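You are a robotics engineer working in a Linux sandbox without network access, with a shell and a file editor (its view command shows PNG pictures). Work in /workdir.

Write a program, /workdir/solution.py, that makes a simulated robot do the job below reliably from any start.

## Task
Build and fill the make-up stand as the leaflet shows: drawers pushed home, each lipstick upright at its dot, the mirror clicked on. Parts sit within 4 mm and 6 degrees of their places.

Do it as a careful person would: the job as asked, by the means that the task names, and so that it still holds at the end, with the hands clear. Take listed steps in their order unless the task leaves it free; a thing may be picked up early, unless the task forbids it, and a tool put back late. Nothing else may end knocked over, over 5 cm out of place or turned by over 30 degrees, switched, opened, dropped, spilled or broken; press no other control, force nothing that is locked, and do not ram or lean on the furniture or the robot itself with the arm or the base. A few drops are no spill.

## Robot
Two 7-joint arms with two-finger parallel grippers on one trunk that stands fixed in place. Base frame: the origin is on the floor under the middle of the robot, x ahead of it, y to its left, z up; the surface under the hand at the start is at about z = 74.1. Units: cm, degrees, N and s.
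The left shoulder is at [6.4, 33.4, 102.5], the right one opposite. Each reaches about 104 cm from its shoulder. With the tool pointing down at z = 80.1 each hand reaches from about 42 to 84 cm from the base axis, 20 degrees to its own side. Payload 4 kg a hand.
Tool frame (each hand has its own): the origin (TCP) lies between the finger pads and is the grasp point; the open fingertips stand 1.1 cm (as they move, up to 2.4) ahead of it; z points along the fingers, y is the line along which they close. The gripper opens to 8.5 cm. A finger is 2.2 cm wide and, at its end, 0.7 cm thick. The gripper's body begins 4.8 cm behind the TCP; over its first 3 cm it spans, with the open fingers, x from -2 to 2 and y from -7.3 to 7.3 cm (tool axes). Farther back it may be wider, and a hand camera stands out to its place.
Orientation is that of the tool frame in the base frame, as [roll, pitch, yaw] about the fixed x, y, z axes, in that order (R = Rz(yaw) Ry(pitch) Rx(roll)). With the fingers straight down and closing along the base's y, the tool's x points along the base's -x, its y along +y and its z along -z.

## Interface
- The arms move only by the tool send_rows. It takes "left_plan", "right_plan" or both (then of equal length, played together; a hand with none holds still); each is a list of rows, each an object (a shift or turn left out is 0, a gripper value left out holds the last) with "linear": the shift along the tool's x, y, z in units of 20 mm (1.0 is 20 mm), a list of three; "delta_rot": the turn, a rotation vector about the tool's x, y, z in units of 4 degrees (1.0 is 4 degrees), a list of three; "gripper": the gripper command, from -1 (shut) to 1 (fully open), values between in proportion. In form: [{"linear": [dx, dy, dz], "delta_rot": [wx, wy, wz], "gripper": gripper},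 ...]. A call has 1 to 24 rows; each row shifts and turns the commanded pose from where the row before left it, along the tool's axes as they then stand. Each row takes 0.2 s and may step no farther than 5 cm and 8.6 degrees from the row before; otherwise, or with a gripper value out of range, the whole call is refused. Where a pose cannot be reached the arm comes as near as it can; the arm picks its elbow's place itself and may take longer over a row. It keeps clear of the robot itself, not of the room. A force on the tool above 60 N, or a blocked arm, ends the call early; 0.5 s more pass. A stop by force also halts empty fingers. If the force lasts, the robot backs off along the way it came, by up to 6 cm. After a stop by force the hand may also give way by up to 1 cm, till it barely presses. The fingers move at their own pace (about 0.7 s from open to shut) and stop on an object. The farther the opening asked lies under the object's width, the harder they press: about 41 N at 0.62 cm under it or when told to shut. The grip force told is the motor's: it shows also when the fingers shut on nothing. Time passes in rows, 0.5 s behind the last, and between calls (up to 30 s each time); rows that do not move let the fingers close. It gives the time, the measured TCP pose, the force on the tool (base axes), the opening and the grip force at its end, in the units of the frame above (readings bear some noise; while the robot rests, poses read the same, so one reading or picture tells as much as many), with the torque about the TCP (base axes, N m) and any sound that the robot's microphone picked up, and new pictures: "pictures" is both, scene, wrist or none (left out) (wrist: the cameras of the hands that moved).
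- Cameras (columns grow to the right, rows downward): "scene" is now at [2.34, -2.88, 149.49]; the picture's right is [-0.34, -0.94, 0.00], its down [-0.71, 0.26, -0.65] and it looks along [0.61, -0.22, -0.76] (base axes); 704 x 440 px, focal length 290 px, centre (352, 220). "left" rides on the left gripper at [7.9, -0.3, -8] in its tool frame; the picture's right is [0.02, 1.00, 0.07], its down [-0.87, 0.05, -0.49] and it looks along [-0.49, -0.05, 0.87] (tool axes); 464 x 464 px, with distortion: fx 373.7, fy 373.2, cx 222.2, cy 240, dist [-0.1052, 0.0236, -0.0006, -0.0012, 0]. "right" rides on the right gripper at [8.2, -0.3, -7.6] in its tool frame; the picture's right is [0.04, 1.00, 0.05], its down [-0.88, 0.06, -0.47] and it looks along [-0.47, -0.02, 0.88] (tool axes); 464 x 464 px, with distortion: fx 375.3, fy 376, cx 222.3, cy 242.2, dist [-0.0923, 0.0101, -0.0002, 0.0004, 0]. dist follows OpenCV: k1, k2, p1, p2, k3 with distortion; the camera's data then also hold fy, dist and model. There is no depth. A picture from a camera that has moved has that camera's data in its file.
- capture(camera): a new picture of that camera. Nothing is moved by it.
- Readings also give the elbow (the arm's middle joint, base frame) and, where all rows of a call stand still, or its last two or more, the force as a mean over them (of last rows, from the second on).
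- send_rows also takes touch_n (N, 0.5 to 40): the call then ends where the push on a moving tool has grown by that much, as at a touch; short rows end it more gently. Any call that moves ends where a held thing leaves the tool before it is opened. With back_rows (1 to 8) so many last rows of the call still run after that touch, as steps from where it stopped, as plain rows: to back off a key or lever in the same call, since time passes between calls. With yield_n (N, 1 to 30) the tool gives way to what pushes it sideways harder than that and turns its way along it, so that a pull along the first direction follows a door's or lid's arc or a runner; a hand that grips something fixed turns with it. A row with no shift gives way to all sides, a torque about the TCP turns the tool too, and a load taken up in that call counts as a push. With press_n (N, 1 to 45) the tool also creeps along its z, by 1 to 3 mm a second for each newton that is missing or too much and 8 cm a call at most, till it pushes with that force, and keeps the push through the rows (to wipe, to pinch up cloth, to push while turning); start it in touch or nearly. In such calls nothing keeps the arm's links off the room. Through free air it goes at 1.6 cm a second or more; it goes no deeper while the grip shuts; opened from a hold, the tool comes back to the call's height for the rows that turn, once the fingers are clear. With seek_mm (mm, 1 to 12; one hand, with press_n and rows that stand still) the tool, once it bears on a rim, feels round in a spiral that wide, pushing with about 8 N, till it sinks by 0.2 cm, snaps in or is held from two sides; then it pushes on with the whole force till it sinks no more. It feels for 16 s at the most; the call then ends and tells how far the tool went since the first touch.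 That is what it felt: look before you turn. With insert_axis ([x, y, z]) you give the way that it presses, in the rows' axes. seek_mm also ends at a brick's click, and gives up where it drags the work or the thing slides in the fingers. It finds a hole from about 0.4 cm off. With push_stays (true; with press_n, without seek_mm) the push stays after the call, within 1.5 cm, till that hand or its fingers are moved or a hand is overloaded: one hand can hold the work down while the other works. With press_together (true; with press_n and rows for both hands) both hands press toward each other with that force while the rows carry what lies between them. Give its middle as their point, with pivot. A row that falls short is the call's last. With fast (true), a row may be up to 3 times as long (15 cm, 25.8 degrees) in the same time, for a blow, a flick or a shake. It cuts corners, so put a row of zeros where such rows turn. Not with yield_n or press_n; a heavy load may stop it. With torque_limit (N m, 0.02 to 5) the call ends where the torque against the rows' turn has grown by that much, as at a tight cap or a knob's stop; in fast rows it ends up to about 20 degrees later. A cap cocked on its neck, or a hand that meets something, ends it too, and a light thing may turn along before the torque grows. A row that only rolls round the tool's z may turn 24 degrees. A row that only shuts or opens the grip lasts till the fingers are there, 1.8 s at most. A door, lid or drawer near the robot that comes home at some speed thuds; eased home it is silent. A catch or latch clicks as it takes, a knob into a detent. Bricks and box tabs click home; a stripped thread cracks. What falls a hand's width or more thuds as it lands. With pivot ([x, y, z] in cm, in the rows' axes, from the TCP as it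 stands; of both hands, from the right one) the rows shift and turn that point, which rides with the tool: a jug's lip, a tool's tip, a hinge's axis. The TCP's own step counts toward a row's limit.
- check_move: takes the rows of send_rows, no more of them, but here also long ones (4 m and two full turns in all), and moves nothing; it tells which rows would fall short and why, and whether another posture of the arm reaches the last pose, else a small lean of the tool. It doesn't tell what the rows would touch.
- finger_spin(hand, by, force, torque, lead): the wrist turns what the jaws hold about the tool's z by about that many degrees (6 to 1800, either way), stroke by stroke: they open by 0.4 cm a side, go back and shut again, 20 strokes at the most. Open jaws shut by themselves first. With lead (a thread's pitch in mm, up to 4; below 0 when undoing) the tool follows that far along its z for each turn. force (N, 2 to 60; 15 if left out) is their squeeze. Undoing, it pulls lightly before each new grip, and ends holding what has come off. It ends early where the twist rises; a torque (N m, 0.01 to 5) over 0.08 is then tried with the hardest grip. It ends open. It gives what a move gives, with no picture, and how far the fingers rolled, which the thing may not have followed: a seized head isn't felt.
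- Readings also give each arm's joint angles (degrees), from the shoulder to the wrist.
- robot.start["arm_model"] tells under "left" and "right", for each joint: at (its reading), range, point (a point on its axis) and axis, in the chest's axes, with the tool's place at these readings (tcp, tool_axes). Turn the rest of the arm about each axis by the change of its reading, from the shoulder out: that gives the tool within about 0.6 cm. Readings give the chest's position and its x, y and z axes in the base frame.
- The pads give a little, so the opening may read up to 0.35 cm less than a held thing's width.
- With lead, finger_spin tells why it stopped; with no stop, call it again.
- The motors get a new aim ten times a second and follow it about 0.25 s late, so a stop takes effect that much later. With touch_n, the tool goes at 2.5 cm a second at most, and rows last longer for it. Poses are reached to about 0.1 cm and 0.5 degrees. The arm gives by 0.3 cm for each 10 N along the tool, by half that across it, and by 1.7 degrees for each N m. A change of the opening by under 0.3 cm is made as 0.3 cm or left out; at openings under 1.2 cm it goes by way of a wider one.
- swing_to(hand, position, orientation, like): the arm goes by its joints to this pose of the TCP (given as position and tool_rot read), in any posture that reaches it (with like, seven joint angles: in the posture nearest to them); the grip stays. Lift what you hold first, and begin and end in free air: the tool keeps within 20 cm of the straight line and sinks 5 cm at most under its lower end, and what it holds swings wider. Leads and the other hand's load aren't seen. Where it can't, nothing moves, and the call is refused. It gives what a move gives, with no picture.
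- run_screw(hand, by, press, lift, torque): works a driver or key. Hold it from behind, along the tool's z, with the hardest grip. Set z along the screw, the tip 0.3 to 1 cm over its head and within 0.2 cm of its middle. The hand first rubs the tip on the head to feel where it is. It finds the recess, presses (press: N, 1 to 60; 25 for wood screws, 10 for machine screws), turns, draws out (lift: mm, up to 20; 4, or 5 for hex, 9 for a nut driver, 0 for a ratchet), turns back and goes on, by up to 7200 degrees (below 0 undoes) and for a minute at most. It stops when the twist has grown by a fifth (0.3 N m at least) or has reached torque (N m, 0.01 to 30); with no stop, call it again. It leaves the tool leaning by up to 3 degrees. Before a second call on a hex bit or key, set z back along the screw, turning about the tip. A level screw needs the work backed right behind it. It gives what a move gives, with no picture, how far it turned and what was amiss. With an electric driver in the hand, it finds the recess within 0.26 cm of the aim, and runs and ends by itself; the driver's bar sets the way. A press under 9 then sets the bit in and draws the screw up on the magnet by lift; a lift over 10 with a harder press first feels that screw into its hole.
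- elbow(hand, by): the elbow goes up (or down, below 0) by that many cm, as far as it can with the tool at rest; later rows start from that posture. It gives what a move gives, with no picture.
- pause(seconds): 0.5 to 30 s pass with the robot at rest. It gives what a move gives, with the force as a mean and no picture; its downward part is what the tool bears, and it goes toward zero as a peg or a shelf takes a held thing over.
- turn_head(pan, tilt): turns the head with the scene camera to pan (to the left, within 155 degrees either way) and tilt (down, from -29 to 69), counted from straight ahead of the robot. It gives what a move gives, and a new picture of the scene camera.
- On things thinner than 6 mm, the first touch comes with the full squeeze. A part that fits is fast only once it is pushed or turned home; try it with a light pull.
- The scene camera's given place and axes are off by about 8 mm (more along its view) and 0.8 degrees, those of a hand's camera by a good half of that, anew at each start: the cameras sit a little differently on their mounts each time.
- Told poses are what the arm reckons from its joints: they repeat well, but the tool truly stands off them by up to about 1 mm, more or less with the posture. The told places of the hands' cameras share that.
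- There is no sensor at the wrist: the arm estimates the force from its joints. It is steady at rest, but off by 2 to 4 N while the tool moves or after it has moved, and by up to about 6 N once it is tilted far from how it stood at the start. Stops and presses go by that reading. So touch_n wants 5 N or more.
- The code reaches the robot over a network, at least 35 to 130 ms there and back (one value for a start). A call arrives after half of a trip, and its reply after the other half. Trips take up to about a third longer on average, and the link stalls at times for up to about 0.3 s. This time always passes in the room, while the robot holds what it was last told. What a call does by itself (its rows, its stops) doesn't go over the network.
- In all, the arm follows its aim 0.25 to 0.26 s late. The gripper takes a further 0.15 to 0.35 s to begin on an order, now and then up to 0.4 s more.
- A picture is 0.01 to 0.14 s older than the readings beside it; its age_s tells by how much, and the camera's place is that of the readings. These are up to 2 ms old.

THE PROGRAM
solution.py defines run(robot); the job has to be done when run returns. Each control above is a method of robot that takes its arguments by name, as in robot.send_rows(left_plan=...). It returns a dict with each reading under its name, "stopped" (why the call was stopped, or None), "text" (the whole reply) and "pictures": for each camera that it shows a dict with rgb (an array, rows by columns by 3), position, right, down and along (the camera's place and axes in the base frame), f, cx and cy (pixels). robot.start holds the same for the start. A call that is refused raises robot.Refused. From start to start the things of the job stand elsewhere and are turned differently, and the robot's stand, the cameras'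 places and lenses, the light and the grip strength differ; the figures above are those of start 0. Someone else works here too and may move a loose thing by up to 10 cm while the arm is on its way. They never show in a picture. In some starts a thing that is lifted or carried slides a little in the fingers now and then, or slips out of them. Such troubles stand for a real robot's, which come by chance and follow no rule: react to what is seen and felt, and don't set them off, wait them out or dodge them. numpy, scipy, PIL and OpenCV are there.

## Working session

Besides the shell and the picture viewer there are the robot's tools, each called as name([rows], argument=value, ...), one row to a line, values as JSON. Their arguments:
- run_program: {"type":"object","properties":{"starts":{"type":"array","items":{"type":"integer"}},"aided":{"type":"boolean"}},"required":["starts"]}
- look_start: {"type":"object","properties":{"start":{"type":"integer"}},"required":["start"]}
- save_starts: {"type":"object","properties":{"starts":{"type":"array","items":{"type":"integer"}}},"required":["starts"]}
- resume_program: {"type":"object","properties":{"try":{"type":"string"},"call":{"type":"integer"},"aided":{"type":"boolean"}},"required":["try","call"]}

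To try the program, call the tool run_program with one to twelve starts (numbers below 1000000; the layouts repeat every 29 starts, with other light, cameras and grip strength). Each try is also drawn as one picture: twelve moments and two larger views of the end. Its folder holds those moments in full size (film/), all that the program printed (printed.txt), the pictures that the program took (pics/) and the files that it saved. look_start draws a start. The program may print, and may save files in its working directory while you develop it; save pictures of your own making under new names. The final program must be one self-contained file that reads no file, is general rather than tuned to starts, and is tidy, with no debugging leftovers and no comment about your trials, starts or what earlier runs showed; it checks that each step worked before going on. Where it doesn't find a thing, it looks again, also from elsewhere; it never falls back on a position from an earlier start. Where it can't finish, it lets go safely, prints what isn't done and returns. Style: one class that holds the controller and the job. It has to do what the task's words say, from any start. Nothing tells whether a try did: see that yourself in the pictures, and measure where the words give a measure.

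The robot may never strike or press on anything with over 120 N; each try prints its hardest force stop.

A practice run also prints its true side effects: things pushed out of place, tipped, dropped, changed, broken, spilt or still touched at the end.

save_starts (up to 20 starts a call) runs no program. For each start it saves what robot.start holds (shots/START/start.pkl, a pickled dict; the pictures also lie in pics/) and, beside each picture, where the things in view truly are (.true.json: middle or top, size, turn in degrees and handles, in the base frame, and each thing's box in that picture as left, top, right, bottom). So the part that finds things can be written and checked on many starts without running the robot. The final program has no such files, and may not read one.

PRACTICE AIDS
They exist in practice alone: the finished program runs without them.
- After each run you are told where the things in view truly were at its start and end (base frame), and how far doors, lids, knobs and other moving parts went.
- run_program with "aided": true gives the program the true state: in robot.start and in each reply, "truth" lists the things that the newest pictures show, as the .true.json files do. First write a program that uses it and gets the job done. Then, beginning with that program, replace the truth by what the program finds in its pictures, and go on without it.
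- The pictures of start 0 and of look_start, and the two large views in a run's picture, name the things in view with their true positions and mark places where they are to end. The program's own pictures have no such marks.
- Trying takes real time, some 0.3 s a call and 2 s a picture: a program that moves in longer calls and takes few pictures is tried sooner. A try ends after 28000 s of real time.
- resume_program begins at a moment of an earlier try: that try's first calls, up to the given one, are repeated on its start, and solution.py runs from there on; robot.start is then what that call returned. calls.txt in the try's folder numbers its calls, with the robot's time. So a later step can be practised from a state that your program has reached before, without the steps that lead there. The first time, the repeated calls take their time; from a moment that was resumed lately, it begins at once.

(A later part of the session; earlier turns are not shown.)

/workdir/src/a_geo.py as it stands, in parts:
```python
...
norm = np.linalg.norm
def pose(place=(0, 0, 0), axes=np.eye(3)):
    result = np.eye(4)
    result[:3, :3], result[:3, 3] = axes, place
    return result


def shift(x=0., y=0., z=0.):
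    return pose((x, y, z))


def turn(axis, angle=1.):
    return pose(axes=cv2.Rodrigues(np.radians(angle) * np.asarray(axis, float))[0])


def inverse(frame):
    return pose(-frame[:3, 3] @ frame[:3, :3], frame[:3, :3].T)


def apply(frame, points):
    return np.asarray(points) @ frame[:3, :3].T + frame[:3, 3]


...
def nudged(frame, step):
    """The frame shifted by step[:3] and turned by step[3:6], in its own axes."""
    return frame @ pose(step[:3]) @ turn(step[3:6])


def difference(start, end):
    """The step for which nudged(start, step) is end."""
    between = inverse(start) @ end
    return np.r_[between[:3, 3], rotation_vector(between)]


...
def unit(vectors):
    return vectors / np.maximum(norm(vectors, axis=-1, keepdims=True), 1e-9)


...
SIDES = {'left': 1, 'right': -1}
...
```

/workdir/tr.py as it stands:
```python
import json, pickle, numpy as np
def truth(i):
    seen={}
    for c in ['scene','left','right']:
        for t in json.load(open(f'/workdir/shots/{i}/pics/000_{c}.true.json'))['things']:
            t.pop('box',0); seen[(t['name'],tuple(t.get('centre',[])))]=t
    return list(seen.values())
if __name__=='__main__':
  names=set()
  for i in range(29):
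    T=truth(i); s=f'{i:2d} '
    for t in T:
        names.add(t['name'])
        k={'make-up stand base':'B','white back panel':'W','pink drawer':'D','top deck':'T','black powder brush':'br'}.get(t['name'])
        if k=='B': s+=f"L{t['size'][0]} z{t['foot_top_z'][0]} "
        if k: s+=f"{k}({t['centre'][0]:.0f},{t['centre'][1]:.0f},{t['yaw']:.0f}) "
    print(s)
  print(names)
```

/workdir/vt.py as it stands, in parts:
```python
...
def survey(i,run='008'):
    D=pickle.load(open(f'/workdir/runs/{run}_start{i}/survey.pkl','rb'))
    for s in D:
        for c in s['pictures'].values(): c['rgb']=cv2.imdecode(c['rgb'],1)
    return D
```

View /workdir/v/a.jpg

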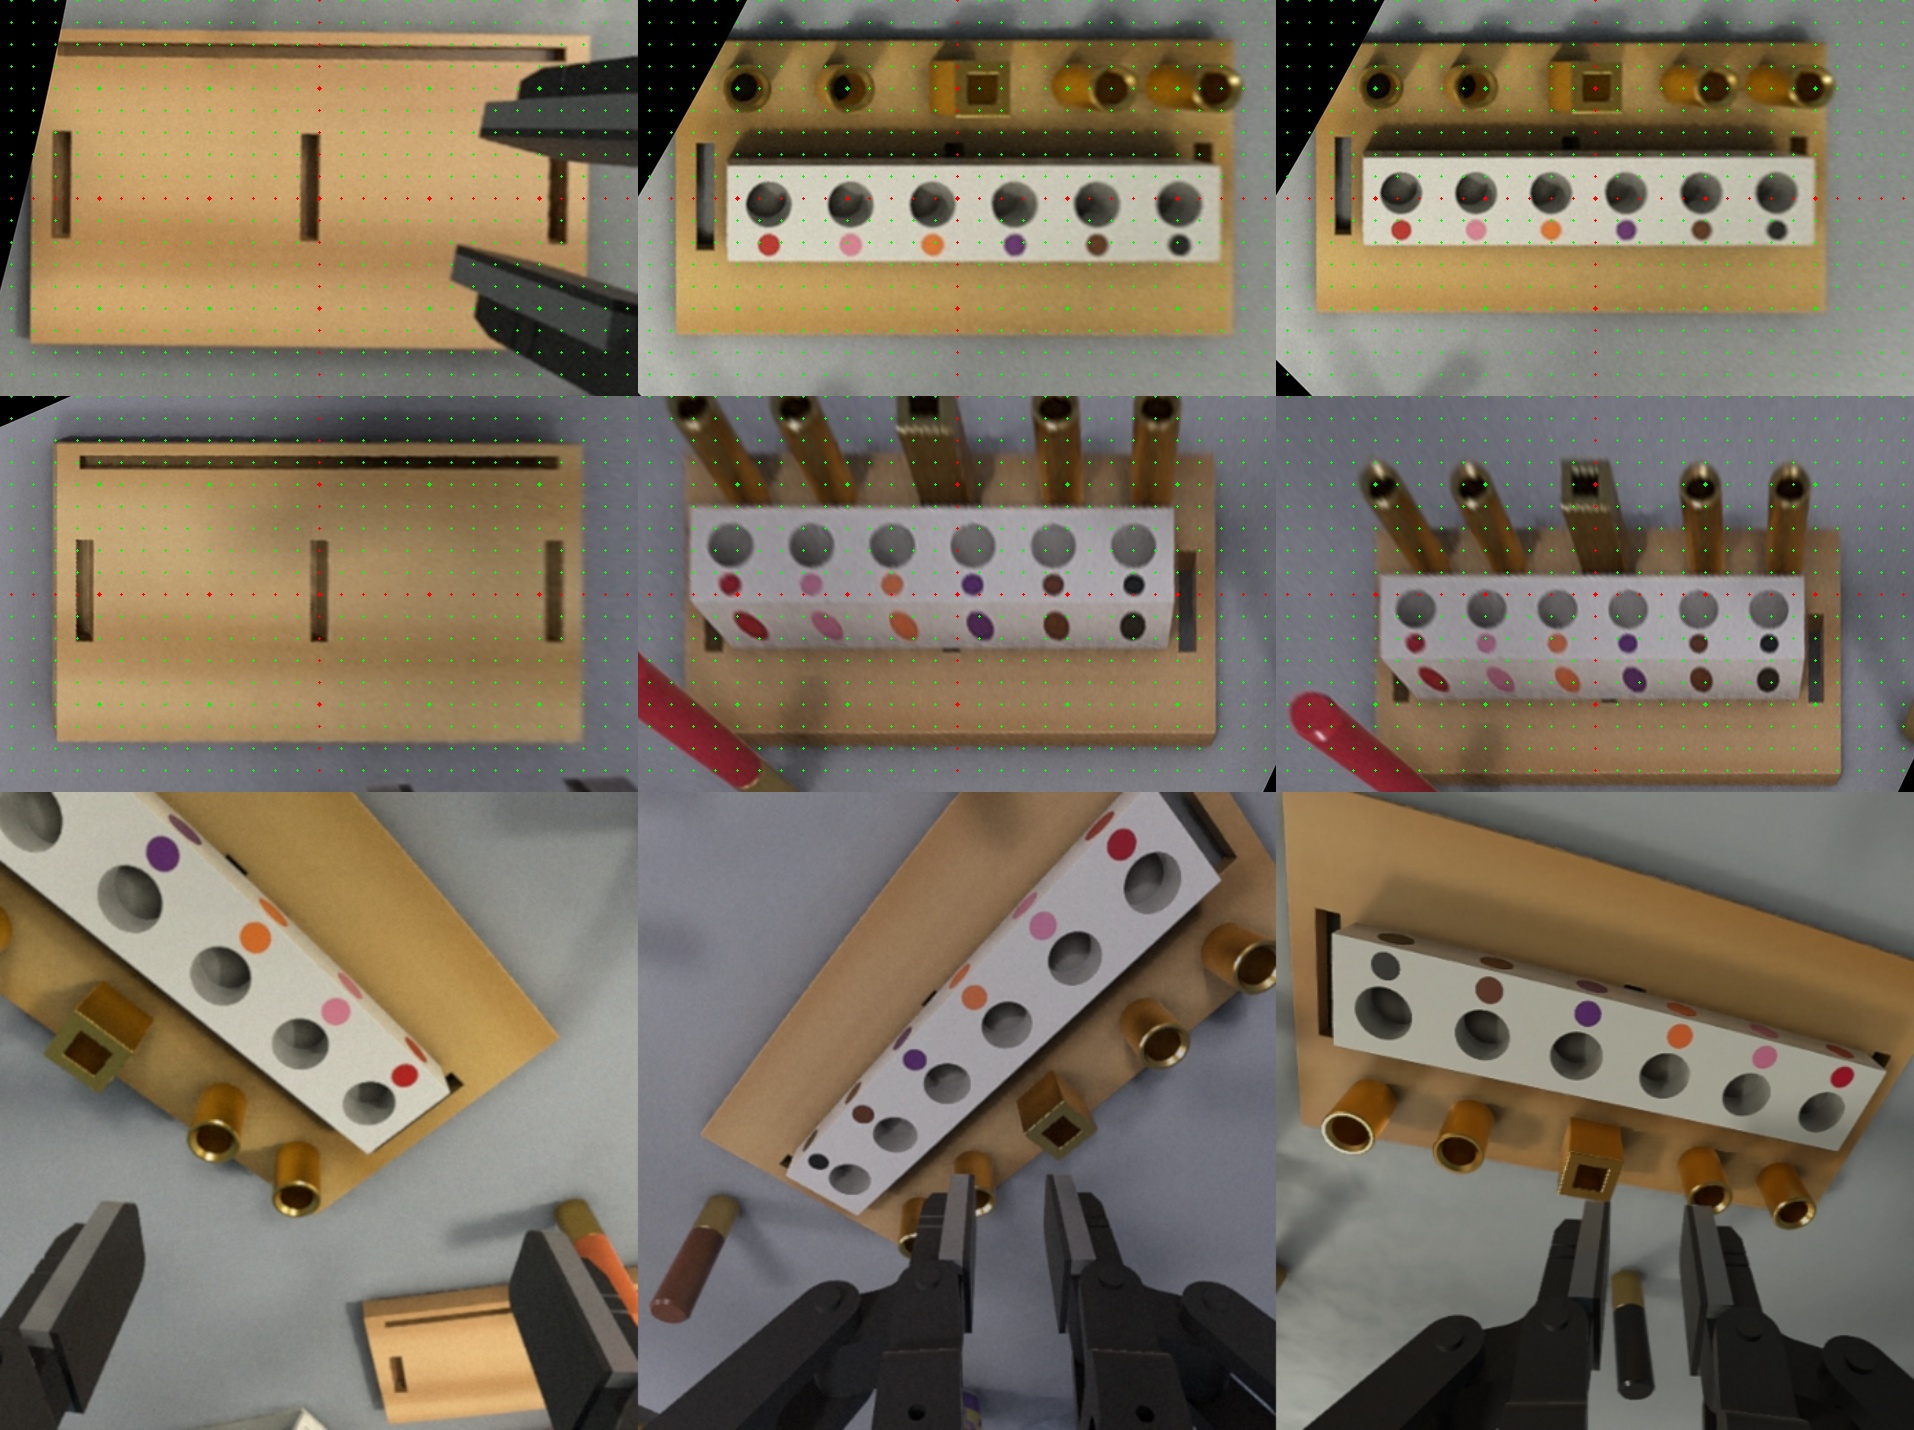

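```bash
cd /workdir && cat > src/b_shape.py <<'EOF'


# ---------------------------------------------------------------- shapes
# A shape is made of solids (boxes and rods), which block the hand and the view, and of the edges that a camera sees.

EDGE_STEP, SKIN_STEP = .35, .6


def spaced(low, high, step):
    return np.linspace(low, high, int((high - low) / step + .87) + 1)


def line(start, end, faces=((0, 0, 0), (0, 0, 0)), step=EDGE_STEP):
    """A straight edge; faces holds the normals of the faces that meet there, times their widths."""
    start, end = np.array(start, float), np.array(end, float)
    count = int(norm(end - start) / step + .37) or 1
    return [('edge', np.r_[start + t * (end - start), unit(end - start), faces[0], faces[1], 0])
            for t in (np.arange(count) + .7) / (count + .4)]


def ring(centre, radius, axes=(X, Y)):
    count = int(10 + 9 * radius + .37)
    angles = np.arange(count) * 2 * np.pi / count
    return [('edge', np.r_[centre + radius * (c * axes[0] + s * axes[1]), c * axes[1] - s * axes[0], np.zeros(7)])
            for c, s in zip(np.cos(angles), np.sin(angles))]


def rim(x, y, z, half_x, half_y):
    corners = [(x + a * half_x, y + b * half_y, z) for a, b in ((-1, -1), (1, -1), (1, 1), (-1, 1), (-1, -1))]
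    return sum((line(*pair) for pair in zip(corners, corners[1:])), [])


def flanks(x, y, heights, radii):
    """The outline of a round upright body, which lies wherever the camera's rays graze it."""
    return [('edge', np.r_[x, y, z, Z, np.zeros(6), side * radius])
            for z, radius in np.broadcast(heights, radii) for side in (-1, 1)]


def box(xs, ys, zs, colour, edged=True):
    """A box between limits; a single number means plus and minus that much."""
    limits = np.array([(-span, span) if np.isscalar(span) else sorted(span) for span in (xs, ys, zs)], float)
    centre, half = limits.mean(1), np.ptp(limits, axis=1) / 2
    items = [('solid', pose(centre), half, False, colour)]
    for axis, a, b in itertools.product(range(3) if edged else (), (-1, 1), (-1, 1)):
        along, first, second = np.roll(np.eye(3), -axis, 0) * [[1], [a], [b]]
        middle = centre + (first + second) * half
        items += line(middle - along * half, middle + along * half,
                      (first * 2 * abs(second @ half), second * 2 * abs(first @ half)))
    return items


def rod(x, y, zs, radius, colour, edged=True):
    items = [('solid', shift(x, y, np.mean(zs)), np.array([radius, radius, np.ptp(zs) / 2]), True, colour)]
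    return items + (flanks(x, y, spaced(zs[0] + .25, zs[1] - .25, EDGE_STEP), radius) if edged else [])


def skin_of(half, is_round):
    """Points on a solid's surface, each with its normal."""
    rows = []
    if is_round:
        for radius in spaced(0, half[0], SKIN_STEP):
            for angle in spaced(0, 2 * np.pi, SKIN_STEP / max(radius, .1))[1:]:
                out = np.array([np.cos(angle), np.sin(angle), 0])
                if radius < half[0]:
                    rows += [np.r_[radius * out + side * half[2] * Z, side * Z] for side in (-1, 1)]
                else:
                    rows += [np.r_[radius * out + z * Z, out] for z in spaced(-half[2], half[2], SKIN_STEP)]
        return np.array(rows)
    grid = np.stack(np.meshgrid(*[spaced(-h, h, SKIN_STEP) for h in half]), -1).reshape(-1, 3)
    outside = abs(grid) > half - 1e-6
    grid, outside = grid[outside.any(1)], outside[outside.any(1)]
    return np.c_[grid, np.eye(3)[(outside / half).argmax(1)] * np.sign(grid)]


def shape(items, scale=1., skin=True):
    frames, halves, rounds, colours = map(np.array, zip(*[item[1:] for item in items if item[0] == 'solid']))
    frames[:, :3, 3] *= scale
    edges = np.array([item[1] for item in items if item[0] == 'edge']).reshape(-1, 13)
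    result = Record(frames=frames, halves=halves * scale, rounds=rounds, points=edges[:, :3] * scale,
                    tangents=edges[:, 3:6], faces=edges[:, 6:12].reshape(-1, 2, 3), radii=edges[:, 12] * scale)
    extents = np.einsum('nij,nj->ni', abs(frames[:, :3, :3]), result.halves)
    result.low, result.high = (frames[:, :3, 3] - extents).min(0), (frames[:, :3, 3] + extents).max(0)
    result.centre, result.radius = (result.low + result.high) / 2, norm(result.high - result.low) / 2
    if skin:
        skins = [skin_of(*solid) for solid in zip(result.halves, rounds)]
        points = np.vstack([apply(frame, rows[:, :3]) for frame, rows in zip(frames, skins)])
        normals = np.vstack([rows[:, 3:] @ frame[:3, :3].T for frame, rows in zip(frames, skins)])
        bare = distance_to(result, points + .05 * normals) > .02
        result.skin, result.normals = points[bare], normals[bare]
        result.colours = np.repeat(colours, [len(rows) for rows in skins])[bare]
    return result


def in_solids(body, points):
    return (points[None] - body.frames[:, None, :3, 3]) @ body.frames[:, :3, :3]


def distance_to(body, points):
    """Signed distance from points in a shape's frame to its solids."""
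    local = in_solids(body, points)
    over = abs(local) - body.halves[:, None]
    rods = body.rounds
    over[rods, :, 0] = np.hypot(local[rods, :, 0], local[rods, :, 1]) - body.halves[rods, None, 0]
    over[rods, :, 1] = -99
    a, b, c = over.transpose(2, 0, 1)
    outside = np.sqrt(np.maximum(a, 0) ** 2 + np.maximum(b, 0) ** 2 + np.maximum(c, 0) ** 2)
    return (outside + np.minimum(np.maximum(np.maximum(a, b), c), 0)).min(0)


def hidden_by(body, eye, points, grow):
    """Which points a shape hides from an eye, all in the shape's frame."""
    start = in_solids(body, eye[None])
    ray = in_solids(body, points) - start + 1e-9
    half = body.halves[:, None] + grow
    first, second = (-half - start) / ray, (half - start) / ray
    enter, leave = np.minimum(first, second), np.maximum(first, second)
    rods = body.rounds
    a, b = (ray[rods, :, :2] ** 2).sum(2), (ray[rods, :, :2] * start[rods, :, :2]).sum(2)
    root = np.sqrt(np.maximum(b * b - a * ((start[rods, :, :2] ** 2).sum(2) - half[rods, :, 0] ** 2), 0))
    enter[rods, :, :2], leave[rods, :, :2] = ((-b - root) / a)[..., None], ((-b + root) / a)[..., None]
    return (np.maximum(enter.max(2), 3 / norm(points - eye, axis=1)) < np.minimum(leave.min(2), 1)).any(0)


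def thing(name, body, frame=None, hand=None):
    """A shape at a pose; the pose is in the tool frame while a hand carries it."""
    return Record(name=name, shape=body, pose=frame, hand=hand)
EOF
cat > src/d_edge.py <<'EOF'


# ---------------------------------------------------------------- fitting shapes to the edges in pictures

def told_camera(picture):
    axes = np.array([picture['right'], picture['down'], picture['along']]).T
    return pose(picture['position'], Rotation.from_matrix(axes).as_matrix())


def make_view(name, picture, mount, tools, hands):
    """A picture with all that is needed to place it; mount and error are the corrections to its told pose."""
    return Record(name=name, rgb=picture['rgb'], told=told_camera(picture), mount=mount, tools=tools, hands=hands,
                  error=Record(pose=pose()), centre=np.array([picture['cx'], picture['cy']]) - .5,
                  focal=np.array([picture['f'], picture.get('fy', picture['f'])]), lens=picture.get('dist', [0] * 5),
                  smooth=cv2.GaussianBlur(picture['rgb'].astype(np.float32), (0, 0), .7), maps=None)


def camera_of(view, subject=None):
    """The camera's pose; the arm's error plays no part for what rides on the camera's own hand."""
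    frame = view.told @ view.mount.pose
    return frame if subject is not None and subject.hand == view.name else frame @ view.error.pose


def placed(subject, view):
    return view.tools[subject.hand] @ subject.pose if subject.hand else subject.pose


def project(view, camera, points):
    local = (points - camera[:3, 3]) @ camera[:3, :3]
    depth = np.maximum(local[..., 2], 1e-3)
    x, y = local[..., 0] / depth, local[..., 1] / depth
    k1, k2, p1, p2, k3 = view.lens
    r = np.minimum(x * x + y * y, 1.6)
    gain = 1 + r * (k1 + r * (k2 + r * k3)) + np.clip(2 * (p1 * y + p2 * x), -.02, .02)
    return np.stack([x * gain + p2 * r, y * gain + p1 * r], -1) * view.focal + view.centre


def inside(view, pixels, border=3):
    return ((pixels > border) & (pixels < np.array(view.rgb.shape[1::-1]) - 1 - border)).all(-1)


def sample(image, pixels):
    grid = np.clip(pixels, -9, 9999).astype(np.float32)
    values = cv2.remap(image, grid.reshape(len(grid), -1, 2), None, cv2.INTER_LINEAR, borderMode=cv2.BORDER_REPLICATE)
    return values.reshape(pixels.shape[:-1] + image.shape[2:])


def visible(view, points, blockers, subject=None):
    camera = camera_of(view, subject)
    seen = inside(view, project(view, camera, points))
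    rays = unit(points - camera[:3, 3])
    for blocker, grow in [(b, -.04) for b in blockers] + [(b, .12) for b in view.hands if b is not subject]:
        frame = placed(blocker, view)
        towards = apply(frame, blocker.shape.centre) - camera[:3, 3]
        near = seen & (towards @ towards - (rays @ towards) ** 2 < blocker.shape.radius ** 2)
        if near.any():
            back = inverse(frame)
            seen[near] = ~hidden_by(blocker.shape, apply(back, camera[:3, 3]), apply(back, points[near]), grow)
    return seen


def sighting(view, subject, others):
    """The edge points of a thing that a view should show."""
    body, frame = subject.shape, placed(subject, view)
    to_eye = apply(inverse(frame), camera_of(view, subject)[:3, 3]) - body.points
    level = to_eye * [1, 1, 0]
    lean = np.minimum(abs(body.radii) / (norm(level, axis=1) + 1e-9), 1)[:, None]
    points = (body.points + abs(body.radii)[:, None] * lean * unit(level)
              + body.radii[:, None] * np.sqrt(1 - lean ** 2) * np.cross(Z, unit(level)))
    pixels_per_cm = view.focal[0] / norm(to_eye, axis=1)
    widths = (body.faces @ unit(to_eye)[:, :, None])[..., 0].min(1) * pixels_per_cm
    crease = widths > 0
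    spacing = EDGE_STEP * pixels_per_cm * norm(np.cross(body.tangents, unit(to_eye)), axis=1)
    keep = ~(crease & (widths < 3)) & (lean[:, 0] < .7)
    keep &= visible(view, apply(frame, points), [subject] + [o for o in others if o is not subject], subject)
    weights = np.where(crease, .5, 1) * np.minimum(spacing / 4, 1)
    return Record(view=view, subject=subject, index=np.flatnonzero(keep), points=points[keep],
                  tangents=body.tangents[keep], weights=weights[keep])


def sightings(views, subjects, others=()):
    found = [sighting(view, subject, others) for view in views for subject in subjects]
    return [seen for seen in found if len(seen.points) > 3]


def scan(seen, reach):
    """Samples how strong the picture's edges are across each edge point, in half pixels to either side."""
    view = seen.view
    frame, camera = placed(seen.subject, view), camera_of(view, seen.subject)
    seen.world = apply(frame, seen.points)
    pixels = project(view, camera, seen.world + .01 * np.array([0 * X, X, Y, Z])[:, None])
    seen.pixels, slopes = pixels[0], (pixels[1:] - pixels[0]) / .01
    along = unit(np.einsum('ink,ni->nk', slopes, seen.tangents @ frame[:3, :3].T))
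    seen.across = along[:, ::-1] * [1, -1]
    seen.gain = np.einsum('ink,nk->ni', slopes, seen.across)
    steps = np.arange(-2 * reach - 1, 2 * reach + 2) / 2
    track = seen.pixels[:, None] + steps[:, None] * seen.across[:, None]
    colours = sum(sample(view.smooth, track + side * along[:, None]) for side in (-1.3, 0, 1.3)) / 3
    seen.contrast = cv2.GaussianBlur(norm(colours[:, 2:] - colours[:, :-2], axis=2), (5, 1), .9)


def match(seen, tolerance):
    """Finds the offset, in pixels, from each edge point to the picture's edge that suits it best."""
    reach = int(2.5 * tolerance + 2)
    scan(seen, reach)
    before, here, after = seen.contrast[:, :-2], seen.contrast[:, 1:-1], seen.contrast[:, 2:]
    peak = (here >= before) & (here > after)
    offsets = (np.arange(1 - 2 * reach, 2 * reach) + (before - after) / np.minimum(2 * (before + after) - 4 * here, -1e-6)) / 2
    strength = peak * here ** 2 / (here ** 2 + 6. ** 2)
    best = (strength * here ** .3 * np.exp(-.5 * np.minimum((offsets / tolerance) ** 2, 50))).argmax(1)[:, None]
    seen.strength = np.take_along_axis(strength, best, 1)[:, 0]
    seen.offsets = np.take_along_axis(offsets * peak, best, 1)[:, 0]


def leverage(seen, frame):
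    """Pixels that each edge point moves for a step of the given frame."""
    moments = np.cross(seen.world - frame[:3, 3], seen.gain)
    return np.c_[seen.gain @ frame[:3, :3], np.radians(moments) @ frame[:3, :3]]


def normal_equations(all_seen, free, tolerance, extra=None, extras=0):
    """Least-squares terms of the matched edges; free lists (record, spread of its six steps, expected pose)."""
    slots = {id(record): 6 * i + np.arange(6) for i, (record, _, _) in enumerate(free)}
    prior = np.r_[np.concatenate([np.maximum(spread, 1e-4) for _, spread, _ in free]) ** -2, np.ones(extras)]
    matrix = np.diag(prior)
    vector = prior * np.r_[np.concatenate([difference(r.pose, expected) for r, _, expected in free]), np.zeros(extras)]
    for seen in all_seen:
        match(seen, tolerance)
        view, subject = seen.view, seen.subject
        by_camera = -leverage(seen, camera_of(view, subject))
        movers = [(subject, leverage(seen, placed(subject, view))), (view.mount, by_camera)]
        movers += [(view.error, by_camera)] if subject.hand != view.name else []
        blocks = [(slots[id(record)], block) for record, block in movers if id(record) in slots]
        blocks += [(6 * len(free) + np.arange(extras), extra(seen))] if extras else []
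        columns, jacobian = np.concatenate([b[0] for b in blocks]), np.hstack([b[1] for b in blocks])
        weights = seen.weights * seen.strength / (1 + (seen.offsets / tolerance) ** 2) ** 2 / tolerance ** 2
        matrix[np.ix_(columns, columns)] += jacobian.T * weights @ jacobian
        vector[columns] += jacobian.T @ (weights * seen.offsets)
    return matrix, vector


def adjust(all_seen, free, tolerances=(2.5, 1.5, 1., .8, .8), extra=None, extras=0):
    """Moves the free poses until the edges agree; returns the last step and its covariance."""
    for tolerance in tolerances:
        matrix, vector = normal_equations(all_seen, free, tolerance, extra, extras)
        step = np.linalg.solve(matrix, vector)
        for i, (record, _, _) in enumerate(free):
            record.pose = nudged(record.pose, step[6 * i:])
    return step, np.linalg.inv(matrix)


def search(all_seen, record, spread, moves):
    """Moves a pose to where most edges are met, anywhere within its spread; moves gives the pixels per step."""
    spread, rows = np.asarray(spread, float), []
    for seen in all_seen:
        scan(seen, 1)
    typical = np.concatenate([norm(moves(seen) * spread, axis=1) for seen in all_seen])
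    reach, stride = int(np.clip(3 * np.percentile(typical, 90), 4, 70)), 1 + len(typical) // 350
    for seen in all_seen:
        scan(seen, reach)
        rows.append(np.c_[moves(seen), seen.weights[:, None] * seen.contrast / (seen.contrast + 15)][::stride])
    rows = np.vstack(rows).astype(np.float32)
    levers, profiles = rows[:, :6], np.pad(rows[:, 6:], ((0, 0), (1, 1)))
    starts = np.arange(len(rows)) * profiles.shape[1] + 2 * reach + 1
    random = np.random.default_rng(0)
    best = np.zeros((1, 6))
    for width, count in ((1.1, 4000), (.35, 2000), (.15, 1500), (.06, 1000)):
        blurred = cv2.GaussianBlur(profiles, (0, 1), max(.25 * width * np.median(typical), .6), sigmaY=.01).ravel()
        steps = np.vstack([best, best[np.arange(count) % len(best)] + width * random.normal(size=(count, 6))])
        offsets = np.rint((2 * steps * spread).astype(np.float32) @ levers.T).astype(np.int32)
        scores = blurred[starts + np.clip(offsets, -2 * reach - 1, 2 * reach + 1)].sum(1)
        scores *= 1 - .004 * (steps ** 2 @ (spread > 0))
        best = steps[np.argsort(-scores)[:count // 60]]
    record.pose = nudged(record.pose, best[0] * spread)


def support(all_seen):
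    """The share of the expected edges that the pictures show, and how much of them should be in sight."""
    met = total = 0.
    for seen in all_seen:
        match(seen, 1.)
        met += (seen.weights * seen.strength * np.exp(-.5 * (seen.offsets / 1.2) ** 2)).sum()
        total += seen.weights.sum()
    return met / max(total, 1e-9), total


def fit(subject, views, spread, others=(), wide=True):
    """Fits a thing's pose to the views; returns its support, the amount in sight and the pose's covariance."""
    free = [(subject, np.asarray(spread, float), subject.pose)]
    all_seen = sightings(views, [subject], others)
    if wide and all_seen:
        search(all_seen, subject, spread, lambda seen: leverage(seen, placed(subject, seen.view)))
        adjust(all_seen, free, (2.,))
        all_seen = sightings(views, [subject], others)
    _, covariance = adjust(all_seen, free, (1.5, 1., .8, .8))
    return Record(covariance=covariance, **dict(zip(('support', 'amount'), support(all_seen))))
EOF
cat > dims.py <<'EOF'
exec(open('/workdir/src/a_geo.py').read()+open('/workdir/src/b_shape.py').read()+open('/workdir/src/d_edge.py').read())
DIM=dict(
 base=dict(L=13.2,W=7.5,H=1.4,sx=11.75,sy=0.05,sw=.44,sl=2.52,gy=6.45,gw=.33,gl=12.03),
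 deck=dict(L=13.2,y0=-6.5,y1=7.5,H=.8,sx=11.75,sw=.44,sl=2.52,hx=10.65,hy0=-2.1,hy1=2.05,hz=2.8,p=3.55,oy=.35,r=.99,dy=-1.4,dr=.5,c1=5.1,c2=9.4,cy=5.3,cr=1.,cz=3.7,q=1.15,qi=.72,qz=3.7,qy=5.3),
 drawer=dict(x=5.35,y=6.,H=5.5,wx=4.95,wy=5.6,kx=.75,ky=-8.,k0=1.7,k1=3.8),
 hand=dict(x=1.1,xf=-1.1,yi=0.,yr=.1,yo=.72,t=0.,tc=-.14,root=-3.75,yt=0.,tilt=0.),
 upright=dict(t=.41,L=6.,z0=.7,z1=6.65,z2=7.33,tl=2.5,c=.15,ch=.2),
 back=dict(L=12.,t=.3,H=6.55),
 lipstick=dict(r=.96,rg=.96,g=2.2,H=7.1,rt=.9,rb=.9,zb=.1),
)
def m_base(d,**k):
    it=box(d.L,d.W,(0,d.H),'wood')+rim(0,d.gy,d.H,d.gl,d.gw)
    for x in (-d.sx,0,d.sx): it+=rim(x,d.sy,d.H,d.sw,d.sl)
    return it
def m_deck(d,**k):
    it=box(d.L,(d.y0,d.y1),(0,d.H),'wood')+box(d.hx,(d.hy0,d.hy1),(d.H,d.hz),'white')
    for x in (-d.sx,d.sx): it+=rim(x,0,d.H,d.sw,d.sl)
    for i in range(6): it+=ring(np.array([(i-2.5)*d.p,d.oy,d.hz]),d.r)+ring(np.array([(i-2.5)*d.p,d.dy,d.hz]),d.dr)
    for x in (-d.c2,-d.c1,d.c1,d.c2): it+=rod(x,d.cy,(d.H,d.cz),d.cr,'brass')+ring(np.array([x,d.cy,d.cz]),d.cr)
    it+=box(d.q,(d.qy-d.q,d.qy+d.q),(d.H,d.qz),'brass')+rim(0,d.qy,d.qz,d.qi,d.qi)
    return it
def only(it,k): return [i for i in it if i[0]==k]
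def m_drawer(d,**k):
    it=only(box(d.x,d.y,(0,d.H),'pink'),'edge')+rim(0,0,d.H,d.wx,d.wy)+box(d.kx,(d.ky,-d.y),(d.k0,d.k1),'brass')
    return it+box(d.x,d.y,(0,d.H),'pink',False)
def tipz(g): return 1.1+np.sqrt(5.749**2-(g-.57)**2)-4.4
def m_hand(d,opening=8.5):
    g=opening/2;t=tipz(g);it=[]
    for s in (-1,1):
        it+=box(1.0,(s*(g+.1),s*(g+.6)),(t-3.6,t-.3),'black',False)+box(1.3,(s*(g+.1),s*(g+3)),(t-5.8,t-4.2),'black',False)
        for x,y in ((d.x,d.yr),(d.x,d.yo),(d.xf,d.yi)): it+=line((x,s*(g+y-d.tilt),t-3.4),(x,s*(g+y+d.tilt),t-.5),step=.2)
        it+=line((-.7,s*(g+d.yt),t+d.t),(.7,s*(g+d.yt),t+d.t),step=.15)
        it+=line((1.06,s*(g+.15),t+d.tc),(1.06,s*(g+.6),t+d.tc),step=.05)
        it+=line((1.1,s*(g+.2),t+d.root),(1.1,s*(g+.6),t+d.root),step=.05)
    return it
def m_upright(d,**k):
    it=[e for e in box(d.t,d.L,(d.z0,d.z1),'wood') if e[0]=='solid' or abs(e[1][1])>2.55]
    it+=box(d.t,d.tl,(0,d.z2-d.ch),'wood',False)+box(d.t-d.c,d.tl-d.c,(0,d.z2),'wood',False)
    it+=rim(0,0,d.z2,d.t-d.c,d.tl-d.c)+rim(0,0,d.z2-d.ch,d.t,d.tl)
    for s in (-1,1):
        it+=line((-d.t,s*d.tl,d.z1),(d.t,s*d.tl,d.z1))
    return it
def m_back(d,**k): return box(d.L,d.t,(0,d.H),'white')
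def m_lipstick(d,**k): return rod(0,0,(.2,d.g),d.rg,'brass')+rod(0,0,(d.g,d.H-.1),d.r,'red')+ring(Z*d.g,max(d.r,d.rg))+ring(Z*d.H,d.rt)+ring(Z*d.zb,d.rb)
def build(n,scale=1,dd=None,**k):
    return shape(globals()['m_'+n](Record(**(dd or DIM[n])),**k),scale,False)
def overlay(view,all_seen,k=2):
    im=cv2.resize(view.rgb[:,:,::-1],None,fx=k,fy=k,interpolation=cv2.INTER_CUBIC)
    for s in all_seen:
        if s.view is view:
            match(s,1.)
            for p,o,w in zip(s.pixels,s.offsets,s.strength):
                cv2.circle(im,tuple(np.rint(((p+.5)*k-.5)*8).astype(int).tolist()),8,(0,255,0) if abs(o)<1 and w>.4 else (0,0,255),-1,cv2.LINE_AA,3)
    return im
EOF
cat > ba.py <<'EOF'
from dims import *
import vt,pickle,sys,time
from tr import truth
def tool(s,h): return pose(s[h+'_position'],Rotation.from_euler('xyz',s[h+'_tool_rot'],degrees=True).as_matrix())
def load(i):
    D=vt.survey(i); S=Record(i=i,views=[],things=[],mounts={h:Record(pose=pose()) for h in SIDES})
    told={}
    for h in SIDES:
        ms=[inverse(tool(s,h))@told_camera(s['pictures'][h]) for s in D if h in s['pictures']]
        d=np.array([difference(ms[0],m) for m in ms]); told[h]=nudged(ms[0],d.mean(0))
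    S.told=told
    for s in D:
        for h in SIDES:
            if h in s['pictures']:
                c=s['pictures'][h]; hand=thing('hand',build('hand',opening=s[h+'_opening']),pose(),h); hand.opening=s[h+'_opening']
                S.views.append(make_view(h,c,S.mounts[h],{h:told_camera(c)@inverse(told[h])},[hand]))
    T=truth(i); S.scale=np.mean([t['size'][0]/26.4 for t in T if t['name'] in('top deck','make-up stand base')]); S.z=T[0]['foot_top_z'][0]
    for t in T:
        n={'make-up stand base':'base','top deck':'deck','pink drawer':'drawer','upright panel':'upright','white back panel':'back'}.get(t['name'],'lipstick' if 'lipstick' in t['name'] else None)
        if n:
            th=thing(n,build(n,S.scale),shift(*t['centre'][:2],t['foot_top_z'][0])@turn(Z,t['yaw'])@shift(0,{'deck':-.5,'drawer':1}.get(n,0)*S.scale)); th.true=th.pose; th.full=t['name']
            S.things.append(th)
    return S
def fingers(S): return [s for v in S.views for s in sightings([v],v.hands)]
def frees(S): return [(m,np.array([.5]*3+[.6]*3),pose()) for m in S.mounts.values()]+[(v.error,np.array([.04]*3+[.06]*3),pose()) for v in S.views]+[(t,np.array([.06,.06,.04,.03,.03,.5]) if t.name not in('upright','back') else np.array([.06,.06,.04,.5,.5,.5]),t.true) for t in S.things]
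if __name__=='__main__':
    SS=[]
    for i in (0,3,4,7,17,22):
        S=load(i); t0=time.time()
        for h in SIDES:
            F=[s for s in fingers(S) if s.view.name==h][:3]
            search(F,S.mounts[h],[.4,.4,.5,.1,.1,.4],lambda s:-leverage(s,camera_of(s.view,s.subject)))
            F=[s for s in fingers(S) if s.view.name==h]
            _,C=adjust(F,[(S.mounts[h],np.array([.5]*3+[.5]*3),pose())])
            print(i,h,difference(pose(),S.mounts[h].pose),np.sqrt(np.diag(C)),np.round(support(F),2))
        A=sightings(S.views,S.things,S.things)
        adjust(A+fingers(S),frees(S),(4,3,2,1.5,1,.8,.8))
        for h in SIDES: print('  ',h,difference(pose(),S.mounts[h].pose),np.round(support([s for s in fingers(S) if s.view.name==h]),2))
        print('  ',{n:round(support([s for s in A if s.subject.name==n])[0],2).item() for n in DIM if n!='hand'},time.time()-t0)
        SS.append(S)
    pickle.dump(SS,open('ba0.pkl','wb'))
EOF
python ba.py
```

```text
0 left [-0.175 -0.038 -0.014 -0.005  0.461  0.139] [0.02  0.017 0.006 0.105 0.083 0.039] [   0.58 1562.  ]
0 right [-0.392  0.566  0.086  1.188  0.739 -0.365] [0.015 0.011 0.006 0.062 0.066 0.032] [   0.6 1864. ]
   left [-0.051  0.01  -0.069  0.385 -0.052  0.305] [   0.57 1576.  ]
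   right [-0.346  0.554  0.085  0.964  0.479 -0.404] [   0.6 1872. ]
   {'base': 0.65, 'deck': 0.43, 'drawer': 0.72, 'upright': 0.76, 'back': 0.85, 'lipstick': 0.41} 1.586390495300293
3 left [ 0.231  0.112 -0.318  1.586  1.137 -0.894] [0.02  0.011 0.005 0.061 0.081 0.04 ] [   0.68 1632.  ]
3 right [-0.408  0.304 -0.224  0.282  0.354 -0.554] [0.017 0.013 0.008 0.07  0.075 0.035] [   0.55 1817.  ]
   left [ 0.341  0.024 -0.323  1.12   0.671 -0.737] [   0.65 1632.  ]
   right [-0.339  0.192 -0.262 -0.267 -0.    -0.461] [   0.53 1817.  ]
   {'base': 0.61, 'deck': 0.63, 'drawer': 0.55, 'upright': 0.63, 'back': 0.76, 'lipstick': 0.57} 1.4527199268341064
4 left [-0.79  -0.17   0.777  0.895  1.257 -0.671] [0.014 0.016 0.009 0.094 0.064 0.034] [   0.63 1452.  ]
4 right [ 0.403  0.628 -0.02   1.149 -0.458 -0.296] [0.017 0.01  0.005 0.062 0.074 0.037] [   0.6 1751. ]
   left [-0.699 -0.204  0.735  0.626  0.785 -0.63 ] [   0.62 1467.  ]
   right [ 0.396  0.587 -0.041  0.953 -0.384 -0.329] [   0.61 1751.  ]
   {'base': 0.42, 'deck': 0.29, 'drawer': 0.48, 'upright': 0.55, 'back': 0.57, 'lipstick': 0.2} 1.8086655139923096
7 left [ 0.109  0.421 -0.505  1.168  0.822 -0.033] [0.016 0.012 0.005 0.071 0.069 0.036] [   0.62 1413.  ]
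7 right [ 0.469  0.379  0.042  1.129 -0.637  0.165] [0.017 0.01  0.005 0.057 0.069 0.037] [   0.68 1904.  ]
   left [ 0.164  0.357 -0.48   0.764  0.627  0.127] [   0.6 1421. ]
   right [ 0.436  0.314  0.065  0.7   -0.494  0.102] [   0.66 1904.  ]
   {'base': 0.44, 'deck': 0.42, 'drawer': 0.52, 'upright': 0.43, 'back': 0.38, 'lipstick': 0.32} 1.8497302532196045
17 left [ 0.283 -0.166 -0.09   0.247  0.219 -0.382] [0.018 0.025 0.014 0.131 0.072 0.044] [   0.57 1313.  ]
17 right [-0.31   0.134 -0.855  0.637  0.727 -0.266] [0.021 0.019 0.01  0.097 0.088 0.036] [   0.63 1837.  ]
   left [ 0.409 -0.189 -0.061  0.092 -0.251 -0.135] [   0.56 1313.  ]
   right [-0.145  0.107 -0.875  0.196  0.041 -0.11 ] [   0.6 1855. ]
   {'base': 0.81, 'deck': 0.56, 'drawer': 0.77, 'upright': 0.68, 'back': 0.81, 'lipstick': 0.59} 1.7715685367584229
22 left [-0.004 -0.14   0.588 -0.149  0.115 -0.303] [0.015 0.017 0.008 0.095 0.067 0.034] [   0.6 1201. ]
22 right [-0.386  0.113 -0.304  0.758  0.311  0.126] [0.022 0.018 0.009 0.093 0.087 0.042] [   0.6 1816. ]
   left [ 0.012 -0.109  0.575  0.015  0.058 -0.269] [   0.6 1201. ]
   right [-0.367  0.095 -0.297  0.574  0.229  0.143] [   0.59 1824.  ]
   {'base': 0.83, 'deck': 0.65, 'drawer': 0.79, 'upright': 0.73, 'back': 0.9, 'lipstick': 0.71} 1.8189318180084229
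```

```bash
cd /workdir && cat > ba2.py <<'EOF'
from ba import *
import json,os
if os.path.exists('dim.json'):
    for n,d in json.load(open('dim.json')).items():
        if n in DIM: DIM[n].update({k:v for k,v in d.items() if k in DIM[n]})
def rebuild(S):
    for t in S.things: t.shape=build(t.name,S.scale)
    for v in S.views: v.hands[0].shape=build('hand',opening=v.hands[0].opening)
def iterate(SS,tol,focal=True,names=None):
    keys=[(n,k) for n in DIM for k in DIM[n] if names is None or n in names]; der={}
    def deriv(n,**kw):
        key=(n,str(kw))
        if key not in der:
            b0=build(n,**kw);out=[]
            for j,(m,k) in enumerate(keys):
                if m!=n: continue
                for e in (1e-5,-1e-5):
                    b=build(n,dd={**DIM[n],k:DIM[n][k]+e},**kw)
                    if len(b.points)==len(b0.points): break
                out.append((j,(b.points-b0.points)/e,(abs(b.radii)-abs(b0.radii))/e))
            der[key]=out
        return der[key]
    K=len(keys);H=np.zeros((K,K));g=np.zeros(K);keep=[];E=5
    for S in SS:
        rebuild(S)
        def extra(s):
            J=np.zeros((len(s.points),E+K));t=s.subject;F=placed(t,s.view);a=s.gain@F[:3,:3];hand=t.name=='hand'
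            if not hand: J[:,0]=(a*s.points).sum(1)*.01
            r=s.pixels-s.view.centre
            if focal:
                J[:,1+(s.view.name=='right')]=(r*s.across).sum(1)*.01
                J[:,3+(s.view.name=='right')]=(r*s.across).sum(1)*((r/s.view.focal)**2).sum(1)*.01*(focal>1)
            rad=(unit(s.points-t.shape.points[s.index])*a).sum(1)
            for j,dp,dr in deriv(t.name,**({'opening':t.opening} if hand else {})):
                J[:,E+j]=((a*dp[s.index]).sum(1)+rad*dr[s.index])*.05*(1 if hand else S.scale)
            return J
        S.A=sightings(S.views,S.things,S.things)+fingers(S);fr=frees(S)
        M,v=normal_equations(S.A,fr,tol,extra,E+K)
        n=len(v)-K;X_=np.linalg.solve(M[:n,:n],np.c_[v[:n],M[:n,n:]])
        H+=M[n:,n:]-M[n:,:n]@X_[:,1:];g+=v[n:]-M[n:,:n]@X_[:,0];keep.append((S,fr,X_))
    d=np.linalg.solve(H,g)
    for (n,k),x in zip(keys,d): DIM[n][k]+=.05*x
    for S,fr,X_ in keep:
        st=X_[:,0]-X_[:,1:]@d
        for i,(r,_,_) in enumerate(fr): r.pose=nudged(r.pose,st[6*i:])
        S.scale*=1+.01*st[-E]; S.df=getattr(S,'df',np.zeros(4))+st[-4:]
        for v in S.views: v.focal=v.focal*(1+.01*st[-4+(v.name=='right')]); v.lens=np.array(v.lens,float)+[.01*st[-2+(v.name=='right')],0,0,0,0]
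def report(SS):
    for S in SS:
        print(S.i,round(S.scale*26.4,2),S.df,*[difference(pose(),S.mounts[h].pose).round(2) for h in SIDES])
        print('    err',np.std([difference(pose(),v.error.pose) for v in S.views],0).round(2),{n:round(support([s for s in S.A if s.subject.name==n])[0],2).item() for n in DIM})
    for n in DIM: print(n,{k:round(float(v),3) for k,v in DIM[n].items()})
if __name__=='__main__':
    SS=pickle.load(open('ba0.pkl','rb'))
    for tol in (4,4,3,3,3,2,2,2,1.5,1.5,1,1,.8,.8,.8,.8): iterate(SS,tol,2)
    report(SS)
    pickle.dump((SS,DIM),open('ba1.pkl','wb'))
EOF
time python ba2.py
```

```text
0 25.4 [0.04  0.033 0.181 0.069] [-0.05 -0.06 -0.04  0.32 -0.05  0.31] [-0.18  0.38  0.18  0.06 -0.18 -0.23]
    err [0.03 0.06 0.02 0.07 0.05 0.02] {'base': 0.86, 'deck': 0.84, 'drawer': 0.85, 'hand': 0.92, 'upright': 0.88, 'back': 0.88, 'lipstick': 0.79}
3 25.32 [-0.212  0.014  0.199 -0.03 ] [ 0.5  -0.12 -0.18  0.33  0.1  -0.4 ] [-0.29  0.21 -0.29 -0.3  -0.1  -0.31]
    err [0.03 0.07 0.03 0.07 0.04 0.05] {'base': 0.84, 'deck': 0.81, 'drawer': 0.81, 'hand': 0.89, 'upright': 0.82, 'back': 0.87, 'lipstick': 0.76}
4 25.86 [-0.239 -0.424  0.007  0.499] [-0.5  -0.29  0.85  0.06 -0.03 -0.33] [ 0.24  0.44  0.07  0.18  0.26 -0.56]
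    err [0.08 0.07 0.05 0.09 0.13 0.06] {'base': 0.65, 'deck': 0.6, 'drawer': 0.85, 'hand': 0.89, 'upright': 0.84, 'back': 0.86, 'lipstick': 0.44}
7 25.61 [ 0.048 -0.077 -0.018  0.034] [ 0.34  0.2  -0.4   0.06 -0.05  0.44] [ 0.24  0.14  0.18 -0.18  0.2  -0.37]
    err [0.06 0.04 0.04 0.04 0.1  0.04] {'base': 0.75, 'deck': 0.8, 'drawer': 0.78, 'hand': 0.9, 'upright': 0.75, 'back': 0.73, 'lipstick': 0.74}
17 24.75 [0.058 0.097 0.105 0.078] [ 0.4  -0.13 -0.01  0.12 -0.23 -0.11] [-0.09  0.02 -0.83 -0.05 -0.15 -0.01]
    err [0.02 0.02 0.02 0.04 0.04 0.03] {'base': 0.91, 'deck': 0.81, 'drawer': 0.82, 'hand': 0.9, 'upright': 0.76, 'back': 0.81, 'lipstick': 0.8}
22 26.29 [ 0.154  0.07  -0.101  0.091] [ 0.01 -0.05  0.64  0.05  0.04 -0.28] [-0.37  0.12 -0.24  0.59  0.23  0.1 ]
    err [0.02 0.03 0.02 0.04 0.03 0.02] {'base': 0.9, 'deck': 0.83, 'drawer': 0.84, 'hand': 0.91, 'upright': 0.85, 'back': 0.93, 'lipstick': 0.79}
base {'L': 13.184, 'W': 7.474, 'H': 1.124, 'sx': 11.778, 'sy': 0.1, 'sw': 0.437, 'sl': 2.542, 'gy': 6.54, 'gw': 0.334, 'gl': 12.029}
deck {'L': 13.177, 'y0': -6.558, 'y1': 7.394, 'H': 0.855, 'sx': 11.784, 'sw': 0.43, 'sl': 2.535, 'hx': 10.787, 'hy0': -2.384, 'hy1': 1.82, 'hz': 2.866, 'p': 3.594, 'oy': 0.119, 'r': 0.995, 'dy': -1.659, 'dr': 0.473, 'c1': 5.45, 'c2': 9.822, 'cy': 5.217, 'cr': 0.871, 'cz': 3.695, 'q': 1.176, 'qi': 0.632, 'qz': 3.614, 'qy': 5.215}
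drawer {'x': 5.328, 'y': 5.978, 'H': 5.33, 'wx': 4.953, 'wy': 5.6, 'kx': 0.747, 'ky': -7.918, 'k0': 1.969, 'k1': 4.005}
hand {'x': 1.112, 'xf': -1.08, 'yi': 0.006, 'yr': 0.156, 'yo': 0.665, 't': 0.069, 'tc': -0.2, 'root': -3.666, 'yt': 0.007, 'tilt': -0.0}
upright {'t': 0.393, 'L': 5.967, 'z0': 0.724, 'z1': 6.451, 'z2': 7.083, 'tl': 2.487, 'c': -0.003, 'ch': -0.0}
back {'L': 11.959, 't': 0.296, 'H': 6.312}
lipstick {'r': 0.918, 'rg': 0.915, 'g': 2.452, 'H': 6.901, 'rt': 0.94, 'rb': 0.923, 'zb': -0.019}
real	1m28.060s
user	2m3.915s
sys	0m2.132s
```

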